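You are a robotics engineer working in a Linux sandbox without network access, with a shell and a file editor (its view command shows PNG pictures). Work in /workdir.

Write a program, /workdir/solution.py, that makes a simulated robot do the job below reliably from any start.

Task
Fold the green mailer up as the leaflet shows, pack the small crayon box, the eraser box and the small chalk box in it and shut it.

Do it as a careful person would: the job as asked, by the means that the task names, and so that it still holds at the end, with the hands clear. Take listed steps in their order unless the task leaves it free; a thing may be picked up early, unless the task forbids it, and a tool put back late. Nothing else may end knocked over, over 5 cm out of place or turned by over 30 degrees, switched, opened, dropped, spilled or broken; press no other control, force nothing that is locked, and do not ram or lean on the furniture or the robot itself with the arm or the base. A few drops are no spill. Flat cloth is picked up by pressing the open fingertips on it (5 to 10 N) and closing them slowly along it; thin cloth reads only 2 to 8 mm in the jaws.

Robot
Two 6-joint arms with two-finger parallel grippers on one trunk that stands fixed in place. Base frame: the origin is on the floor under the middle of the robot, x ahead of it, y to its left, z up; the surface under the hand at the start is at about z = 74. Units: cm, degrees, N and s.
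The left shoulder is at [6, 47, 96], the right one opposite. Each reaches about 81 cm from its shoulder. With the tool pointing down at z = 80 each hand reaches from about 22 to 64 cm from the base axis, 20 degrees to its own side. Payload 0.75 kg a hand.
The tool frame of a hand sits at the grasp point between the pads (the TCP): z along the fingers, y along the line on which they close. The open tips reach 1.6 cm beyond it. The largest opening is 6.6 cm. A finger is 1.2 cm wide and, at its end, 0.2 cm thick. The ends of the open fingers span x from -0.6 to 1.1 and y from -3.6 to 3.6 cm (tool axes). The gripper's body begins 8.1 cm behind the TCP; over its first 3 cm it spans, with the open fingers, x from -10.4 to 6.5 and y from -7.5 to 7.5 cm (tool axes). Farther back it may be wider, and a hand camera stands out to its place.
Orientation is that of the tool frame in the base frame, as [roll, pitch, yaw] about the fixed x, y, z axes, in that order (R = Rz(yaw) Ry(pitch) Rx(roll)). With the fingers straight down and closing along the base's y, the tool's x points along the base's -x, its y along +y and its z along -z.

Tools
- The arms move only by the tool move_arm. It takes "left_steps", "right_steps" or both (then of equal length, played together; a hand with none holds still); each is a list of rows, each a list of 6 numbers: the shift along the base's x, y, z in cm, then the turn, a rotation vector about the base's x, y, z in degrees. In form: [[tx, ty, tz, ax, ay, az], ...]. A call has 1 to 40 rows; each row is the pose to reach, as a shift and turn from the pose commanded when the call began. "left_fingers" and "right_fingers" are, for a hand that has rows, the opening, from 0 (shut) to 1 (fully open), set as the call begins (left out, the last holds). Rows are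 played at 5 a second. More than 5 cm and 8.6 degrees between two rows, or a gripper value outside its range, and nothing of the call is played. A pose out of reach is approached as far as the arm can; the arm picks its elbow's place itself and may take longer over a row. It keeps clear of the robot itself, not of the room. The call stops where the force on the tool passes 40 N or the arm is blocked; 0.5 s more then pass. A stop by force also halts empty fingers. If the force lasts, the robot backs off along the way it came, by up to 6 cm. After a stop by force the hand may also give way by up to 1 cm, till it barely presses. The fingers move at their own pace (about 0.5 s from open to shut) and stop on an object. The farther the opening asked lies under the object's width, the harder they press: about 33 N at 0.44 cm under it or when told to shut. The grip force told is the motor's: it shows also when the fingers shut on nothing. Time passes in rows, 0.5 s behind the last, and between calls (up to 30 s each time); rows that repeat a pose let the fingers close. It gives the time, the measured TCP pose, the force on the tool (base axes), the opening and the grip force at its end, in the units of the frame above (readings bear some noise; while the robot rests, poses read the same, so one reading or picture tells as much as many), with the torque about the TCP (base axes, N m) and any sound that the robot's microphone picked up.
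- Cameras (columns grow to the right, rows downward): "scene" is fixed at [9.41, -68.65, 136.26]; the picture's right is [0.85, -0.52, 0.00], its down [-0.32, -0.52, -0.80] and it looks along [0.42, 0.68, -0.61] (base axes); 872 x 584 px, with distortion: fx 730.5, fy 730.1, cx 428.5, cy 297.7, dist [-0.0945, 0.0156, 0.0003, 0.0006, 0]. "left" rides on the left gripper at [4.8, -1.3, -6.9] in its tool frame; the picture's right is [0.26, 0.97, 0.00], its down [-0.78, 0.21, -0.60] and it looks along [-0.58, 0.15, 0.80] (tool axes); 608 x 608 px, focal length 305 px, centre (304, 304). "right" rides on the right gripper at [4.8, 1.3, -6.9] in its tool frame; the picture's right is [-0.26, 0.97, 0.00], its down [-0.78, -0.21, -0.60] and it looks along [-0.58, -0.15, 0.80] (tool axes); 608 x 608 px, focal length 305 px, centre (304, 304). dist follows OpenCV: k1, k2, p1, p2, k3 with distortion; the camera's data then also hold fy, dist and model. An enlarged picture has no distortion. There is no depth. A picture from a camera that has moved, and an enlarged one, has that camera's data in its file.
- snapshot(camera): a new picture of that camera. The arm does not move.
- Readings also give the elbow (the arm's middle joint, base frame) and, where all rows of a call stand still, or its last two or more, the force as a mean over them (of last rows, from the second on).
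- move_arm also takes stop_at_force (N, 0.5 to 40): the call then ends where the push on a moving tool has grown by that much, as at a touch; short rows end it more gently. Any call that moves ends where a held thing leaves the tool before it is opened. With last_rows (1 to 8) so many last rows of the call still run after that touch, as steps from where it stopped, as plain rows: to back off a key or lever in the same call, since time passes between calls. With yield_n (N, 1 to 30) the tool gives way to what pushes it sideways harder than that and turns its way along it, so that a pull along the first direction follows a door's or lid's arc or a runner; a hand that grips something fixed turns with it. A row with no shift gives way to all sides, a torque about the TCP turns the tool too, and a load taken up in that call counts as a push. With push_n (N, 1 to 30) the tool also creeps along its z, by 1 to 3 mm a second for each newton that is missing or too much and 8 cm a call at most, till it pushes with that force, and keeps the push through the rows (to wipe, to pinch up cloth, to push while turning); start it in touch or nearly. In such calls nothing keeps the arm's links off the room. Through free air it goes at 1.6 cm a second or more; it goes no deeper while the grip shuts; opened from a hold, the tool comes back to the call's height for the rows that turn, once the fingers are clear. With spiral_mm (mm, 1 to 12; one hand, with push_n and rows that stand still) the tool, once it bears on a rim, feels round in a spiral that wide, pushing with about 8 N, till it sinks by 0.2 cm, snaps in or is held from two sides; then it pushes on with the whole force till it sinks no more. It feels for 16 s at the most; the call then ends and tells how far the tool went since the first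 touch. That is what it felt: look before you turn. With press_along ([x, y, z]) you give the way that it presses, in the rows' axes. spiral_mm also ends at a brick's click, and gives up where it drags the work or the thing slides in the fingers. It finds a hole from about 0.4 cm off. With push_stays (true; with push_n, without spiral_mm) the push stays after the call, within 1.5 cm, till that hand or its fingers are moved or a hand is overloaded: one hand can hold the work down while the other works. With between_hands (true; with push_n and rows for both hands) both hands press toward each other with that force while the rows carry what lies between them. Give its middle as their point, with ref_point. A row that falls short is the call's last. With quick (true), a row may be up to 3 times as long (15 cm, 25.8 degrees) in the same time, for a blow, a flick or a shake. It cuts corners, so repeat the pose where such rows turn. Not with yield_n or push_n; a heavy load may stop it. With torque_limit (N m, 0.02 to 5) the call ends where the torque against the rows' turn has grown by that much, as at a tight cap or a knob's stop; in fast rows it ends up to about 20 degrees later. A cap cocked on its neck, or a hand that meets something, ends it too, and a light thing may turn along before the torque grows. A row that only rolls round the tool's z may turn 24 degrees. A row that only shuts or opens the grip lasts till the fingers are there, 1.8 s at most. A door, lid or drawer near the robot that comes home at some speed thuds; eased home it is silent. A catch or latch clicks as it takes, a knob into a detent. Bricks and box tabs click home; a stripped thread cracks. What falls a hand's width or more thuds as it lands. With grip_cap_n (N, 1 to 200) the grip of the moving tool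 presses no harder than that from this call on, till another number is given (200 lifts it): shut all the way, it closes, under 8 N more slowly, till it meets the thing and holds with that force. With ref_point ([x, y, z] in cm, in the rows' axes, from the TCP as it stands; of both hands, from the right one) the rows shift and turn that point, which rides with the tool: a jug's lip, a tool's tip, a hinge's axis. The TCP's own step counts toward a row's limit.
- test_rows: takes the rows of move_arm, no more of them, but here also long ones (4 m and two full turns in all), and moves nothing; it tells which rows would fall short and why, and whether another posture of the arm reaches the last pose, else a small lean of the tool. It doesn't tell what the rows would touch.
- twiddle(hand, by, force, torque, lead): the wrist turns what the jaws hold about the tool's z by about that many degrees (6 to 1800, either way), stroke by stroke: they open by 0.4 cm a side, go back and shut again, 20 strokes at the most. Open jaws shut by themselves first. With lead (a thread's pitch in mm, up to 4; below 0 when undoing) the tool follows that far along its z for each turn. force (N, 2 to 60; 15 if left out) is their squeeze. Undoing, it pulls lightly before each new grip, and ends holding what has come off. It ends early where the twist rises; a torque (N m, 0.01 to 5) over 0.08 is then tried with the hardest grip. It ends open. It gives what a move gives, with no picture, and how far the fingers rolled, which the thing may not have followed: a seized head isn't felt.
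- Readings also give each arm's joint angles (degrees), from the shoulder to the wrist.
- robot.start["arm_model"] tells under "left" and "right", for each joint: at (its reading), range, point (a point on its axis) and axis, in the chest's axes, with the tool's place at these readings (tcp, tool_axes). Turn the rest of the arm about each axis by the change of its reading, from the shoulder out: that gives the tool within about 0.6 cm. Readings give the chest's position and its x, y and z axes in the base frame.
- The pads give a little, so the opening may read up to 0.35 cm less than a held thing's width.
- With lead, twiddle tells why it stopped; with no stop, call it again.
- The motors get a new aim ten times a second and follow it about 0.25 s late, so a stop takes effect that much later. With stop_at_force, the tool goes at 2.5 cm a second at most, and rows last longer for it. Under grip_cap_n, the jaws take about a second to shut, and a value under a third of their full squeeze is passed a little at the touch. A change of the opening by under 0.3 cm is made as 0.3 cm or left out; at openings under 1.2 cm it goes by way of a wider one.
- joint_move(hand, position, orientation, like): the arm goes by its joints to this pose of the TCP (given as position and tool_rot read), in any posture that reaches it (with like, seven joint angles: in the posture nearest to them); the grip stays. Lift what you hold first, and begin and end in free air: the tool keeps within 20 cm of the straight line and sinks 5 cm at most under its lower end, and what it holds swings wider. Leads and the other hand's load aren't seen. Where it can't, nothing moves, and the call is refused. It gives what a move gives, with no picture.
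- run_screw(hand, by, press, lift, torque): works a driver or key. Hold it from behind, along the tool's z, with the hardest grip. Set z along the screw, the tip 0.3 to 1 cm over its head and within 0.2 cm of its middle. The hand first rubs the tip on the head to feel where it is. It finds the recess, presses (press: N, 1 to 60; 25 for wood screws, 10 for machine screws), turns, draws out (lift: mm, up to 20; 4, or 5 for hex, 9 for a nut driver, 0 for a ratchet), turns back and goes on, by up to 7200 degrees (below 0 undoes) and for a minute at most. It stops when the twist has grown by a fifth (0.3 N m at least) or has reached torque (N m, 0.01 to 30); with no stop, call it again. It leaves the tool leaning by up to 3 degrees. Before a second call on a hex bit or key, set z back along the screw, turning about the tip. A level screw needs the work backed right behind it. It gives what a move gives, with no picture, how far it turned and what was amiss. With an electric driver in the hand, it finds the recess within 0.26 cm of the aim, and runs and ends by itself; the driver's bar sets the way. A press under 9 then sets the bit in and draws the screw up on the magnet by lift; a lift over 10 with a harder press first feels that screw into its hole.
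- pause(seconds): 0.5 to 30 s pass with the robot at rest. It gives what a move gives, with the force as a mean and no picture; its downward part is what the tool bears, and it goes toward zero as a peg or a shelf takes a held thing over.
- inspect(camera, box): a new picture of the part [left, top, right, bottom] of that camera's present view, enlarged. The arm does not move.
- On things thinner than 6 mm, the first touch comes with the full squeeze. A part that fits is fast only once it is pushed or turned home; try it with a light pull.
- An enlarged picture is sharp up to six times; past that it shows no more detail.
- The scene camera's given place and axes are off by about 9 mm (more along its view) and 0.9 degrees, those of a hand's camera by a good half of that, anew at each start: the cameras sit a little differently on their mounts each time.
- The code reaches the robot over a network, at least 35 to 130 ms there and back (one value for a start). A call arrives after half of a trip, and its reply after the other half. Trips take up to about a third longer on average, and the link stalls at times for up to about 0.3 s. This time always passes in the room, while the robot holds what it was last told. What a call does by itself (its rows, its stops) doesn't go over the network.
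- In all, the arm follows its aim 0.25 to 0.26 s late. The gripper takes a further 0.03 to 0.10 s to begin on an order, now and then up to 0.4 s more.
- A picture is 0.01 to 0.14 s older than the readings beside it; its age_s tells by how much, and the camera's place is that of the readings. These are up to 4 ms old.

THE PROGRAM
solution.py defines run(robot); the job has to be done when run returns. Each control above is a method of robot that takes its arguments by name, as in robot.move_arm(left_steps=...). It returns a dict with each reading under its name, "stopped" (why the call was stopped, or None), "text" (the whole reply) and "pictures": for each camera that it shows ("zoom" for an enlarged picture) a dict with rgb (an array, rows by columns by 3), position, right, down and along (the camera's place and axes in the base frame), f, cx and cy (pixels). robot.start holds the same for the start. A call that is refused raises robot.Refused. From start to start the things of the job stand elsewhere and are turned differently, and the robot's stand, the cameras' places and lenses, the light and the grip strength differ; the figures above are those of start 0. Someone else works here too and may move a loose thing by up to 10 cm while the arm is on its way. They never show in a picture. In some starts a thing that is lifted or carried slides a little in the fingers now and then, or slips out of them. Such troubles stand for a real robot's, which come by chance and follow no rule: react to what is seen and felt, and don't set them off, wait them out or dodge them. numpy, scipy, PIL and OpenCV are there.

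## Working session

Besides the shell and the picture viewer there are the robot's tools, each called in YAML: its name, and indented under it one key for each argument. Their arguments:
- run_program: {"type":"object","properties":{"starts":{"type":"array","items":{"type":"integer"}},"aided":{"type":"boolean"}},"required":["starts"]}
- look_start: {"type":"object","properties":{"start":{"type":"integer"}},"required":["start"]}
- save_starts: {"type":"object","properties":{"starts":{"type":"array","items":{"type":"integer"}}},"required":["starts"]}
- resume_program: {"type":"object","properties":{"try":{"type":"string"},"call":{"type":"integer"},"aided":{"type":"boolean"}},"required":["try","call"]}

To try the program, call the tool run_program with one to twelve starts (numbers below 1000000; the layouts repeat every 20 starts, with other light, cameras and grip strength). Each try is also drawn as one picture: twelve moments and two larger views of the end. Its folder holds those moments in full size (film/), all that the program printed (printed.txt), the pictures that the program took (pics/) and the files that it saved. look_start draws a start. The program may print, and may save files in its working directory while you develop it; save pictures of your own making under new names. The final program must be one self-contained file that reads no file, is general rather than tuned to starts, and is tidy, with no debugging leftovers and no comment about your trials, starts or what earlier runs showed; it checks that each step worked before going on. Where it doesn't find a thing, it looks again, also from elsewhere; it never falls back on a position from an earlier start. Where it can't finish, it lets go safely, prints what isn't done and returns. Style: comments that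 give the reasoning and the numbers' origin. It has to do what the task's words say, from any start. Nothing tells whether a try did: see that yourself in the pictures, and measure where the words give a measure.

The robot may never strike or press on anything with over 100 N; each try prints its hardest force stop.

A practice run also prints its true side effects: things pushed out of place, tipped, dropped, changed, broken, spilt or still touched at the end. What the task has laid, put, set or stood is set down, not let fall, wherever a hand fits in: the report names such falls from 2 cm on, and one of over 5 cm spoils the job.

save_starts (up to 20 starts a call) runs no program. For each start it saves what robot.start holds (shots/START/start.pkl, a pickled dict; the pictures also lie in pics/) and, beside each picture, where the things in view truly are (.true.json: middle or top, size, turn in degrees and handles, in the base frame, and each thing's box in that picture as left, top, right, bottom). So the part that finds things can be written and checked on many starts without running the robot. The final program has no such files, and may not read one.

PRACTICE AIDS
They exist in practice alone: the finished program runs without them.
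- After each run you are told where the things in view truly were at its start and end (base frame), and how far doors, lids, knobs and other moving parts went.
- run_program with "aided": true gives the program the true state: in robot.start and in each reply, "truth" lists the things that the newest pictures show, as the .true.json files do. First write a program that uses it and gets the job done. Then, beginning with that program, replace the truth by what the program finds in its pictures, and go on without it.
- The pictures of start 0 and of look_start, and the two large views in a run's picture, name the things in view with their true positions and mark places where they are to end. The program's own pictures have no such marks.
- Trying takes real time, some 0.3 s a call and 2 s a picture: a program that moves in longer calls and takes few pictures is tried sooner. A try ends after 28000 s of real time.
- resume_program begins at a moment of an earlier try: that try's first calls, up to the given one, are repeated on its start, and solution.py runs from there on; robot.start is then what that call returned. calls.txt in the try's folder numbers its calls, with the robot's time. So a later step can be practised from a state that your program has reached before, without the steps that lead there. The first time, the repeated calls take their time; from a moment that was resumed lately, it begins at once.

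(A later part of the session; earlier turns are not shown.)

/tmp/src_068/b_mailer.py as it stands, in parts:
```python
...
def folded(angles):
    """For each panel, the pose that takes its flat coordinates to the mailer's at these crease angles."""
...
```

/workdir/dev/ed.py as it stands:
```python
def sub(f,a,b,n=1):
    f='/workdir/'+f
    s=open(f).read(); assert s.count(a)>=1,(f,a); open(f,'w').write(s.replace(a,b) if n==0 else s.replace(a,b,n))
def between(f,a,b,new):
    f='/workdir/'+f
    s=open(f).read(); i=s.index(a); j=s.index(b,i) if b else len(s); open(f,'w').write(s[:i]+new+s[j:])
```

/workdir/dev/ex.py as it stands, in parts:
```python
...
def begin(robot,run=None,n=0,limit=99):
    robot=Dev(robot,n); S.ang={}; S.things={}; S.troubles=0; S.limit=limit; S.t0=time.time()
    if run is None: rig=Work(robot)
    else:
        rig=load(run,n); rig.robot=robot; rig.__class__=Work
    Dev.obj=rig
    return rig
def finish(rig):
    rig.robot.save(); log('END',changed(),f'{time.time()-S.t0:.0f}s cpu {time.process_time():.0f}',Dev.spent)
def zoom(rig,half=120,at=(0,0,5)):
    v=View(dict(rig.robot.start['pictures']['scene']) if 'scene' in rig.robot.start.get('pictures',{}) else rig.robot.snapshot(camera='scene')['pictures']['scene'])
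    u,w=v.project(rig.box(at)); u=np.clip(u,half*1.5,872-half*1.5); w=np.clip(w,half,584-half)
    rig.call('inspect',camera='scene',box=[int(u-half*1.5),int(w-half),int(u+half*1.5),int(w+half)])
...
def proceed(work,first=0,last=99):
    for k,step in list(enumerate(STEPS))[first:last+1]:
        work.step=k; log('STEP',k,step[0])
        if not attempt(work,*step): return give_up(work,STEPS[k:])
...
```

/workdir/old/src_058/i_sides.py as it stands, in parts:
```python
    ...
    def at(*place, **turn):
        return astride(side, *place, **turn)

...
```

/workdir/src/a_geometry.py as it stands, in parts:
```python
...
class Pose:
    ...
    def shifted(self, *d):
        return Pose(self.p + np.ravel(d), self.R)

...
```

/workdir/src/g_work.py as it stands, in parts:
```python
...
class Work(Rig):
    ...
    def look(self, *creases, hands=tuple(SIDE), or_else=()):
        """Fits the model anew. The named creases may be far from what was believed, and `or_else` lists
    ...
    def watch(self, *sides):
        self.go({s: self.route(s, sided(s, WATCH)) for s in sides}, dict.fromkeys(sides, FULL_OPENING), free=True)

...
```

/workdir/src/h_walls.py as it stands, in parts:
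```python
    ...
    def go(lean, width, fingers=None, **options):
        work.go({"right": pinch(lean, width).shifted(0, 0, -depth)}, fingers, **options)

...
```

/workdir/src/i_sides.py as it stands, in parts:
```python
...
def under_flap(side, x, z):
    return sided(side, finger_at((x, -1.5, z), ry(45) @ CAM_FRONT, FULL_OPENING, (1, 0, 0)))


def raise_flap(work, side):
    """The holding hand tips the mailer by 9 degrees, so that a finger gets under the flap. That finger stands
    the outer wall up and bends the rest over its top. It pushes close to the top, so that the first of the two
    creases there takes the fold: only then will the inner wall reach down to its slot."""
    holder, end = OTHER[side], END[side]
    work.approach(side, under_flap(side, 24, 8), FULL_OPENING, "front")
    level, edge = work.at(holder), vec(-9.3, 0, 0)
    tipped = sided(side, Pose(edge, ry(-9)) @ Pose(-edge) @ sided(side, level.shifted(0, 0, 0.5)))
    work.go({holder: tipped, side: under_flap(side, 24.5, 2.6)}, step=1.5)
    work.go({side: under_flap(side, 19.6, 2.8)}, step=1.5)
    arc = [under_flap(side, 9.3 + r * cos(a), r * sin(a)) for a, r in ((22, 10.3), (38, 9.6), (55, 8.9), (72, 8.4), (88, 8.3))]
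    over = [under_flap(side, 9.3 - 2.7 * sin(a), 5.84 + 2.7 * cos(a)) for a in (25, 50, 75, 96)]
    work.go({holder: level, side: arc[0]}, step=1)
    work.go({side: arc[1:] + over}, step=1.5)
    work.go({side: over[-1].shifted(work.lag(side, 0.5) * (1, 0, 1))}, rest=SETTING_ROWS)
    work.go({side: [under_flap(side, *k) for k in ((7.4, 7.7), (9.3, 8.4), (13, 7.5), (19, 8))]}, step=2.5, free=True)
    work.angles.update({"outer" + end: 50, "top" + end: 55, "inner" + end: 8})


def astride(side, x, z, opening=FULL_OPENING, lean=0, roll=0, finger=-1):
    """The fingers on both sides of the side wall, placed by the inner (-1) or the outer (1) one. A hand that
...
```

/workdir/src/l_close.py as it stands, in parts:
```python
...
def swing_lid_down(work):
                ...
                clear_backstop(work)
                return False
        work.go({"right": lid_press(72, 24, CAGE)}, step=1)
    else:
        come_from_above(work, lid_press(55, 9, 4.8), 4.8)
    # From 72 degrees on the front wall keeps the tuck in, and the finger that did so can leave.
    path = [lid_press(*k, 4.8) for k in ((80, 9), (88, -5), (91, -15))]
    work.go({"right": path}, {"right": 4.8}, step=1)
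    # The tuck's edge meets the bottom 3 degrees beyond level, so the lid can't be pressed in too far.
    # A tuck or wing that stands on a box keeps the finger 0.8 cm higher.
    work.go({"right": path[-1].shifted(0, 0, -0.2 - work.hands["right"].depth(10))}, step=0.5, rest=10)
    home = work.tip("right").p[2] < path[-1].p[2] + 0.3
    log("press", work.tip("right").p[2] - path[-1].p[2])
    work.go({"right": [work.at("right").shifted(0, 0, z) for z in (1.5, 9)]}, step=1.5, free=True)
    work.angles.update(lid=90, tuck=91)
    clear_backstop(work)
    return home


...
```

View /workdir/pics/m.png

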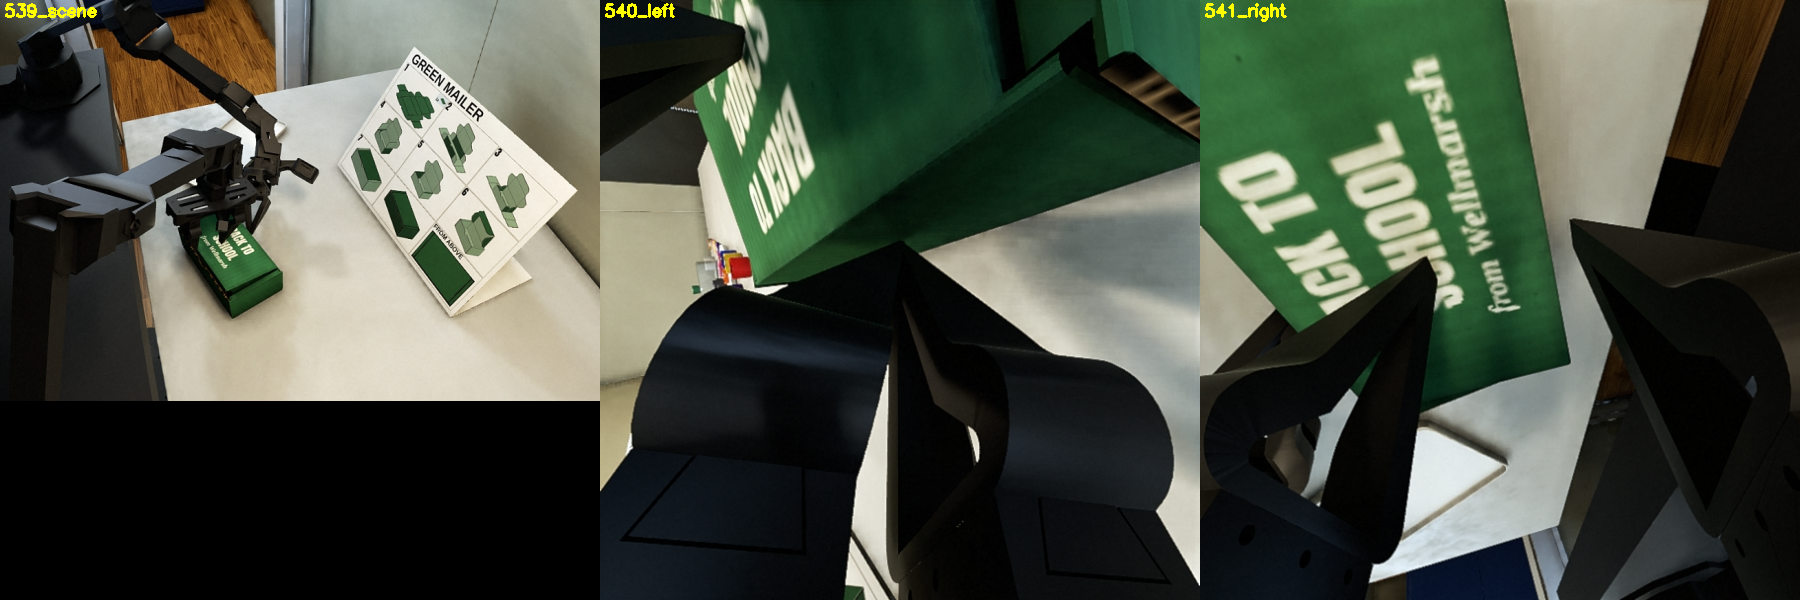

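```bash
cd /workdir; for d in runs/07[3-8]_*; do [ -f $d/log.txt ] || continue; grep -q press $d/log.txt || continue; echo "== $d"; grep -B3 -A1 '\] press' $d/log.txt | cut -c1-150 | grep -v '^--'; done | head -120
```

```text
== runs/073_start1
[251] roll_flap:135 r e[ 0.   0.  -0.1] F[-2.  2. -3.] w3.11 front=88
[252] roll_flap:136  mailer(33.1,-20.4,74.1,-93,0)
[255] LOOK fold_side:165 2 452 0.90 [297, 404] moved [-0.   0.6] 1 off [0.15 0.16] 0.2 {'front': (92, 88)}
[257] press_home:146 r e[-0.2  0.1  0.5] F[ 8. -7. 18.] w0.0 earBR=90 topR=94 innerR=85
[258] press_home:147  back=89
[258] STEP 6 roll the left side wall
[287] draw_down:116 l e[-0.1  0.6  0.9] F[-5. -2. 11.] w0.94 lid=2 topL=81 innerL=100
[288] roll_flap:135 l e[ 0.   0.1 -0. ] F[ 1.  0. -2.] w3.15 
[292] LOOK fold_side:165 2 427 0.94 [400, 393] moved [0.  0.2] -1 off [0.28 0.07] 0.2 {'front': (93, 89), 'topR': (81, 94), 'innerR': (94, 86)}
[294] press_home:146 l e[0.6 0.1 1.2] F[-7. -6. 13.] w0.0 topL=94 innerL=85
[297] END  255s cpu 6 {'move_arm': array([ 57. , 227.4]), 'snapshot': array([19.  , 21.02]), 'inspect': array([1. , 1.4])}
== runs/074_start20
[289] draw_down:116 r e[0.4 0.3 0.4] F[ 4. -2. 17.] w0.94 topR=81 innerR=100
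[290] roll_flap:135 r e[ 0.1 -0.1 -0.1] F[-0. -0. -3.] w3.13 front=88
[294] LOOK fold_side:165 2 394 0.86 [332, 315] moved [0.2 0.1] 0 off [ 0.2  -0.23] -0.5 {'topR': (90, 81)}
[296] press_home:146 r e[-0.2  0.2  0.5] F[ 3. -6. 16.] w0.0 topR=94 innerR=85
[297] STEP 6 roll the left side wall
[326] draw_down:116 l e[0.2 0.6 1. ] F[-6. -3. 16.] w0.95 topL=82 innerL=99
[327] roll_flap:135 l e[0.4 0.3 0.5] F[-1. -1. -1.] w3.15 
[331] LOOK fold_side:165 2 395 0.96 [373, 381] moved [0.3 0.3] -1 off [ 0.26 -0.31] -0.0 {'front': (93, 89), 'topR': (83, 94), 'innerR': (93, 85)}
[333] press_home:146 l e[0.4 0.3 1.2] F[-8. -4. 12.] w0.0 topL=94 innerL=85
[334] STEP 7 pack the eraser box
== runs/074_start22
[260] draw_down:116 r e[0.3 0.2 0.4] F[ 4. -2. 14.] w0.92 topR=80 innerR=100
[261] roll_flap:135 r e[-0.  0. -0.] F[-2.  2. -3.] w3.14 front=88
[265] LOOK fold_side:165 2 557 0.96 [529, 534] moved [0.1 0.1] 0 off [ 0.23 -0.03] -0.3 {'topR': (39, 80)}
[267] press_home:146 r e[-0.3  0.1  0.4] F[ 2. -6. 14.] w0.0 topR=94 innerR=85
[268] STEP 6 roll the left side wall
[298] draw_down:116 l e[-0.2  0.5  0.6] F[-6. -2. 13.] w0.92 topL=81 innerL=100
[299] roll_flap:135 l e[-0.1  0.1 -0.1] F[-0. -0. -2.] w3.14 
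[303] LOOK fold_side:165 2 569 0.96 [547, 549] moved [0.  0.1] -0 off [ 0.34 -0.04] -0.2 {'front': (92, 89), 'outerL': (90, 90), 'topL': (36, 81), 'to
[305] press_home:146 l e[0.5 0.1 1.2] F[-7. -5. 12.] w0.0 topL=94 innerL=85
[306] STEP 7 pack the eraser box
== runs/074_start24
[292] draw_down:116 r e[0.4 0.2 0.4] F[ 4. -2. 17.] w0.93 topR=80 innerR=100
[293] roll_flap:135 r e[ 0.1 -0.  -0.1] F[-3.  2. -3.] w3.14 front=88
[297] LOOK fold_side:165 2 440 0.77 [313, 311] moved [0.2 0.2] 0 off [0.26 0.16] 0.7 {'topR': (80, 81)}
[299] press_home:146 r e[-0.2  0.2  0.6] F[ 6. -6. 18.] w0.0 topR=94 innerR=85
[300] STEP 6 roll the left side wall
[329] draw_down:116 l e[-0.2  0.7  1.4] F[-7. -3. 17.] w0.93 topL=80 innerL=100
[330] roll_flap:135 l e[-0.   0.  -0.1] F[ 1.  0. -2.] w3.14 
[334] LOOK fold_side:165 2 483 0.94 [443, 451] moved [-0.1  0.2] -1 off [0.12 0.05] -0.5 {'front': (92, 89), 'topR': (83, 94), 'innerR': (93, 85)}
[336] press_home:146 l e[0.5 0.2 1.1] F[-7. -5. 12.] w0.0 topL=94 innerL=85
[337] STEP 7 pack the eraser box
== runs/074_start25
[279] draw_down:116 r e[0.1 0.4 0.3] F[ 1. -1. 12.] w0.9 
[280] roll_flap:135 r e[-0.1  0.2  0. ] F[-0. -1. -3.] w3.11 front=88 innerR=100
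[284] LOOK fold_side:165 2 502 0.84 [409, 404] moved [-0.   0.3] 1 off [-0.67 -0.27] -0.1 {'topR': (80, 80)}
[286] press_home:146 r e[-0.2  0.3  0.6] F[ 8. -5. 19.] w0.0 topR=94 innerR=85
[287] STEP 6 roll the left side wall
[316] draw_down:116 l e[-0.2  0.5  1.1] F[-4. -2. 12.] w0.94 topL=81 innerL=99
[317] roll_flap:135 l e[-0.2  0.   0. ] F[ 8.  4. -2.] w3.13 
[321] LOOK fold_side:165 2 563 0.92 [477, 518] moved [-0.   0.3] -0 off [-0.82 -0.35] -0.4 {'front': (92, 89), 'topR': (84, 94), 'innerR': (93, 85)}
[323] press_home:146 l e[0.5 0.3 1.2] F[-8. -4. 12.] w0.0 topL=94 innerL=85
[324] STEP 7 pack the eraser box
== runs/074_start26
[253] draw_down:116 r e[0.2 0.2 0.2] F[ 3. -2. 13.] w0.91 topR=80 innerR=100
[254] roll_flap:135 r e[ 0.1 -0.1 -0.2] F[ 0. -0. -3.] w3.12 front=88
[258] LOOK fold_side:165 2 500 0.91 [450, 453] moved [0.1 0.2] 0 off [-0.21 -0.36] 0.0 {'topR': (54, 80)}
[260] press_home:146 r e[-0.2  0.3  0.5] F[ 3. -2.  9.] w0.0 topR=92 innerR=88
[261] STEP 6 roll the left side wall
[290] draw_down:116 l e[-0.1  0.5  0.9] F[-7. -3. 12.] w0.95 topL=81 innerL=100
[291] roll_flap:135 l e[-0.2  0.4 -0.2] F[ 1.  0. -2.] w3.15 
[295] LOOK fold_side:165 2 415 0.96 [398, 373] moved [-0.1  0.3] -1 off [-0.18 -0.34] -0.3 {'front': (92, 89), 'topR': (82, 92)}
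[297] press_home:146 l e[0.7 0.2 1.2] F[-6. -5. 11.] w0.0 topL=94 innerL=85
[298] press_home:147  mailer(35.1,-9.5,74.2,-91,0)
[298] STEP 7 pack the eraser box
== runs/074_start28
[275] draw_down:116 r e[0.2 0.2 0.4] F[ 4. -2. 15.] w0.93 topR=80 innerR=100
[276] roll_flap:135 r e[ 0.2 -0.1 -0.1] F[-1.  0. -3.] w3.12 front=88
[280] LOOK fold_side:165 2 455 0.75 [303, 289] moved [0.1 0. ] -0 off [-0.05 -0.07] 0.2 {'front': (92, 88)}
[282] press_home:146 r e[-0.2  0.2  0.6] F[10. -7. 22.] w0.0 topR=94 innerR=85
[283] STEP 6 roll the left side wall
[313] draw_down:116 l e[-0.1  0.5  0.7] F[-6. -3. 14.] w0.95 topL=81 innerL=100
[314] roll_flap:135 l e[-0.2  0.  -0.3] F[ 4.  2. -2.] w3.15 
[318] LOOK fold_side:165 2 454 0.66 [192, 224] moved [0.2 0. ] -1 off [-0.09 -0.07] -0.3 {'front': (93, 89), 'topR': (84, 94), 'innerR': (93, 85)}
[320] press_home:146 l e[0.6 0.  1.2] F[-7. -6. 12.] w0.0 topL=94 innerL=85
[321] STEP 7 pack the eraser box
== runs/074_start30
[253] roll_flap:135 r e[ 0.   0.1 -0.1] F[ 0. -1. -2.] w3.13 front=88 mailer(32.9,-19.8,74.3,-92,2)
[255] watch:103  back=88
[257] LOOK fold_side:165 2 494 0.86 [409, 412] moved [-0.3  0.7] 0 off [ 0.37 -0.24] -0.4 {'front': (93, 88)}
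[259] press_home:146 r e[-0.2  0.1  0.5] F[ 2. -6. 15.] w0.0 lid=3 topR=94 innerR=85 mailer(33.3,-19.9,74.1,-92,0)
[260] STEP 6 roll the left side wall
[289] draw_down:116 l e[-0.1  0.5  1.2] F[-9. -4. 16.] w0.97 topL=81 innerL=99
[290] roll_flap:135 l e[-0.2 -0.  -0.2] F[ 2.  1. -2.] w3.16 
[294] LOOK fold_side:165 2 462 0.94 [432, 418] moved [-0.1  0.3] 0 off [ 0.51 -0.44] -0.3 {'front': (92, 89), 'topR': (83, 94), 'innerR': (93, 85)}
[296] press_home:146 l e[0.6 0.1 1.3] F[-7. -6. 13.] w0.0 earFL=90 topL=94 innerL=85
[297] STEP 7 pack the eraser box
== runs/074_start34
[270] draw_down:116 r e[0.2 0.3 0.4] F[ 2. -2. 15.] w0.91 topR=81 innerR=99
[271] roll_flap:135 r e[ 0.1 -0.1  0. ] F[ 0. -1. -3.] w3.12 front=88
[275] LOOK fold_side:165 2 497 0.91 [446, 445] moved [0.1 0.2] 0 off [0.13 0.05] 0.2 {'front': (91, 88)}
[277] press_home:146 r e[-0.2  0.2  0.6] F[ 4. -4. 13.] w0.0 topR=94 innerR=85
[278] STEP 6 roll the left side wall
[307] draw_down:116 l e[-0.1  0.6  1. ] F[-9. -4. 14.] w0.96 topL=81 innerL=99
[308] roll_flap:135 l e[0.3 0.3 0.1] F[ 4.  2. -2.] w3.14 
[312] LOOK fold_side:165 2 331 0.94 [310, 287] moved [-0.1  0.1] -1 off [0.32 0.02] 0.1 {'front': (93, 89), 'topR': (83, 94), 'innerR': (94, 85)}
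[314] press_home:146 l e[0.6 0.  1.3] F[-8. -6. 13.] w0.0 topL=94 innerL=85
[315] STEP 7 pack the eraser box
== runs/074_start35
[287] draw_down:116 r e[-0.6  0.4  0.5] F[-2. -0. 13.] w0.9 topR=80 innerR=100
[288] roll_flap:135 r e[-0.2  0.1 -0.1] F[ 1. -1. -3.] w3.1 front=88
[292] LOOK fold_side:165 2 508 0.83 [405, 407] moved [-0.6  0.9] 1 off [0.36 0.49] 0.3 {'front': (91, 88)}
[294] press_home:146 r e[-0.3  0.1  0.6] F[ 3. -6. 16.] w0.0 topR=94 innerR=85
[295] STEP 6 roll the left side wall
[325] draw_down:116 l e[-0.1  0.4  1.1] F[-5. -2. 13.] w0.95 topL=80 innerL=100
[326] roll_flap:135 l e[-0.3 -0.1 -0.2] F[ 4.  2. -2.] w3.15 
[330] LOOK fold_side:165 2 438 0.85 [344, 359] moved [-0.2  0.2] -0 off [0.28 0.57] 1.0 {'topL': (40, 80), 'topR': (83, 94), 'innerR': (93, 86)}
[332] press_home:146 l e[0.5 0.1 1.1] F[-8. -5. 12.] w0.0 topL=94 innerL=85
[333] STEP 7 pack the eraser box
== runs/074_start36
[262] roll_flap:135 r e[ 0.  -0.  -0.1] F[ 0. -1. -2.] w3.12 front=88
[266] LOOK fold_side:165 2 419 0.72 [242, 256] moved [0.1 0.1] -0 off [ 0.01 -0.28] -0.7 {'front': (92, 88)}
[269] LOOK fold_side:161 2 447 0.73  moved [-0.   0.1] 0 off [ 0.01 -0.27] -0.6 {'front': (91, 88)}
[271] press_home:146 r e[-0.2  0.1  0.5] F[ 7. -6. 17.] w0.0 topR=94 innerR=85
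[272] STEP 6 roll the left side wall
[301] draw_down:116 l e[-0.3  0.6  0.7] F[-8. -4. 12.] w0.94 topL=81 innerL=99
[302] roll_flap:135 l e[-0.1  0.1 -0.1] F[ 8.  4. -2.] w3.15 
```

```bash
cd /workdir; for d in runs/07[4-8]_*; do [ -f $d/log.txt ] || continue; echo "== $d $(grep swing_lid_down $d/log.txt | tail -4 | head -3 | sed -E 's/\[[0-9]+\] swing_lid_down:[0-9]+ r //; s/ w[0-9.]+//; s/ +/ /g; s/tuck=[0-9]+//' | tr '\n' '|' | cut -c1-200) $(grep '\] press ' $d/log.txt | cut -d' ' -f3)"; done
```

```text
== runs/074_start20 e[0.1 0.1 0.1] F[ 3. -5. 0.] |e[0.1 0. 0.5] F[ 2. -3. 10.] |e[0.1 0.1 0. ] F[ 2. -4. 1.] | 
== runs/074_start22 e[0. 0.3 0.8] F[-2. 4. 4.] back=91 lid=24 |e[-0.2 0.1 0.6] F[ 3. -4. 4.] lid=64|e[-0.1 0.2 0.5] F[ 2. -5. 3.] lid=84 | 
== runs/074_start24 e[0. 0.1 0.7] F[ 5. -7. 9.] |e[0. 0.3 1.4] F[ 4. -6. 20.] |e[-0. 0.1 0.7] F[ 6. -9. 12.] | 
== runs/074_start25 e[0. 0.4 0.7] F[-3. 5. 4.] lid=24 |e[-0.1 0. 0.3] F[ 4. -5. 5.] lid=68 |e[-0.1 0.2 0.3] F[ 3. -5. 4.] lid=86 | 
== runs/074_start26 e[-0.1 0.2 0.7] F[ 5. -7. 11.] |e[-0.1 0.4 1.3] F[ 2. -3. 21.] lid=84 |e[-0.1 0.1 0.2] F[ 2. -4. 2.] lid=88 | 
== runs/074_start28 e[0.1 0.4 0.9] F[-2. 4. 3.] lid=21 |e[-0.1 0.2 0.6] F[ 4. -4. 5.] lid=63  mailer(33.7,-10.5,74.1,-73,0) crayon(33.5,-10.2,75.1,18,0) eraser(35.1,-15.3,75.1,18,0) chalk(32.2,-5.6,75.1,-164,0)|e[-0.1 0. 
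== runs/074_start30 e[0.1 0.3 0.6] F[-1. 3. 3.] lid=27 |e[-0.1 0.1 0.4] F[ 3. -5. 5.] lid=67 |e[-0.1 0.1 0.3] F[ 2. -4. 4.] lid=86 | 
== runs/074_start34 e[-0. 0.3 0.7] F[ 5. -7. 11.] |e[-0. 0.4 1.4] F[ 3. -5. 21.] |e[0. 0.3 0.7] F[ 4. -6. 10.] | 
== runs/074_start35 e[0.1 0.3 0.3] F[-2. 5. 4.] lid=24 |e[-0.2 0. 0.1] F[ 3. -5. 6.] lid=66 |e[-0.2 0.1 -0. ] F[ 2. -4. 4.] lid=88 | 
== runs/074_start36 e[-0. 0.5 0.7] F[-2. 4. 4.] back=91 lid=19 |e[-0.2 0.3 0.5] F[ 3. -6. 5.] lid=60|e[-0.2 0.2 0.5] F[ 2. -6. 3.] lid=83 | 
== runs/074_start38 e[ 0.1 0.1 -0. ] F[ 3. -4. 1.] |e[0.1 0.2 0.3] F[ 0. -0. 9.] |e[-0. 0.2 -0. ] F[ 2. -4. 1.] | 
== runs/074_start39 e[-0. 0.3 0.7] F[-2. 3. 1.] lid=18  mailer(32.9,-10.8,74.1,-73,0) eraser(34.9,-15.2,75.1,-163,0)|e[-0.2 0.1 0.5] F[ 3. -5. 6.] lid=63 chalk(31.7,-5.4,75.1,-163,0)|e[-0.3 0. 0.4] F[ 2. -5. 5.] lid=87   
== runs/075_start24 e[0.1 0.3 0.7] F[0. 1. 4.] lid=48|e[-0.1 0.1 0.5] F[ 3. -5. 5.] lid=63  crayon(33.8,-10.4,75.1,17,0) chalk(32.1,-5.4,75.1,17,0)|e[-0.1 0.1 0.3] F[ 3. -5. 3.] lid=86  mailer(33.8,-10.4,74.1,-74,0)| -0.27
== runs/076_start34 e[-0. 0.1 0.7] F[ 1. -0. 6.] lid=51|e[-0.1 0. 0.3] F[ 3. -4. 4.] lid=66 |e[-0.1 0.1 0.4] F[ 2. -4. 3.] lid=84 | -0.23
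== runs/078_start50 e[-0.1 0.1 0.5] F[ 2. -1. 6.] lid=55|e[-0.2 0.1 0.4] F[ 4. -4. 5.] lid=66 |e[-0.1 0.2 0.4] F[ 1. -3. 3.] lid=85 | -0.29
```

```bash
cd /workdir; cp -r src old/src_081; cat > /tmp/e.py <<'E'
from ed import *
sub('src/i_sides.py','''    work.go({side: under_flap(side, 19.6, 2.8)}, step=1.5)
    arc = [under_flap(side, 9.3 + r * cos(a), r * sin(a)) for a, r in ((22, 10.3), (38, 9.6), (55, 8.9), (72, 8.4), (88, 8.3))]
''','''    work.go({side: under_flap(side, 18, 1.9)}, step=1.5)
    # The fingertip stays at nearly one spot of the flap, bent or not: sliding down it, it would buckle the flap.
    bent = dict(topR=work.angles["top" + end], innerR=work.angles["inner" + end])
    arc = [under_flap(side, *folded({"outerR": a, **bent})["innerR"]((spot, 0, 0))[::2])
           for a, spot in ((18, 18.1), (38, 17.9), (55, 17.7), (72, 17.6), (88, 17.6))]
''')
sub('src/i_sides.py','''    work.angles.update({"outer" + end: 50, "top" + end: 55, "inner" + end: 8})
''','''    work.angles.update({"outer" + end: 50, "top" + end: 55, "inner" + end: 8})
    work.watch(side)
    work.look("front", *(name + end for name in ("outer", "top", "inner")))
''')
sub('src/i_sides.py','''            raise_flap(work, side)
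        # With''','''            raise_flap(work, side)
            if work.angles["outer" + end] < 35:
                continue
        # With''')
between('src/l_close.py','''    # The tuck's edge meets the bottom 3''','''    home = work.tip''','''    # The tuck's edge meets the bottom 3 degrees beyond level, so the lid can't be pressed in too far: the finger
    # presses on till it no longer follows, at about 15 N. A tuck or wing that stands on a box keeps it 0.8 cm higher.
    for deeper in (0.7, 0.3, 0.3, 0.3, 0.3):
        before = work.tip("right").p[2]
        work.go({"right": work.at("right").shifted(0, 0, -deeper)}, step=0.5, rest=5)
        if before - work.tip("right").p[2] < 0.4 * deeper:
            break
''')
E
dev/py /tmp/e.py; cat > solution.py <<'E'
import sys; sys.path.insert(0,'/workdir/dev')
from ex import *
def run(robot):
    work=begin(robot,limit=4)
    try: proceed(work)
    except SystemExit: pass
    zoom(work,80); finish(work)
E
```

```text
(no output)
```

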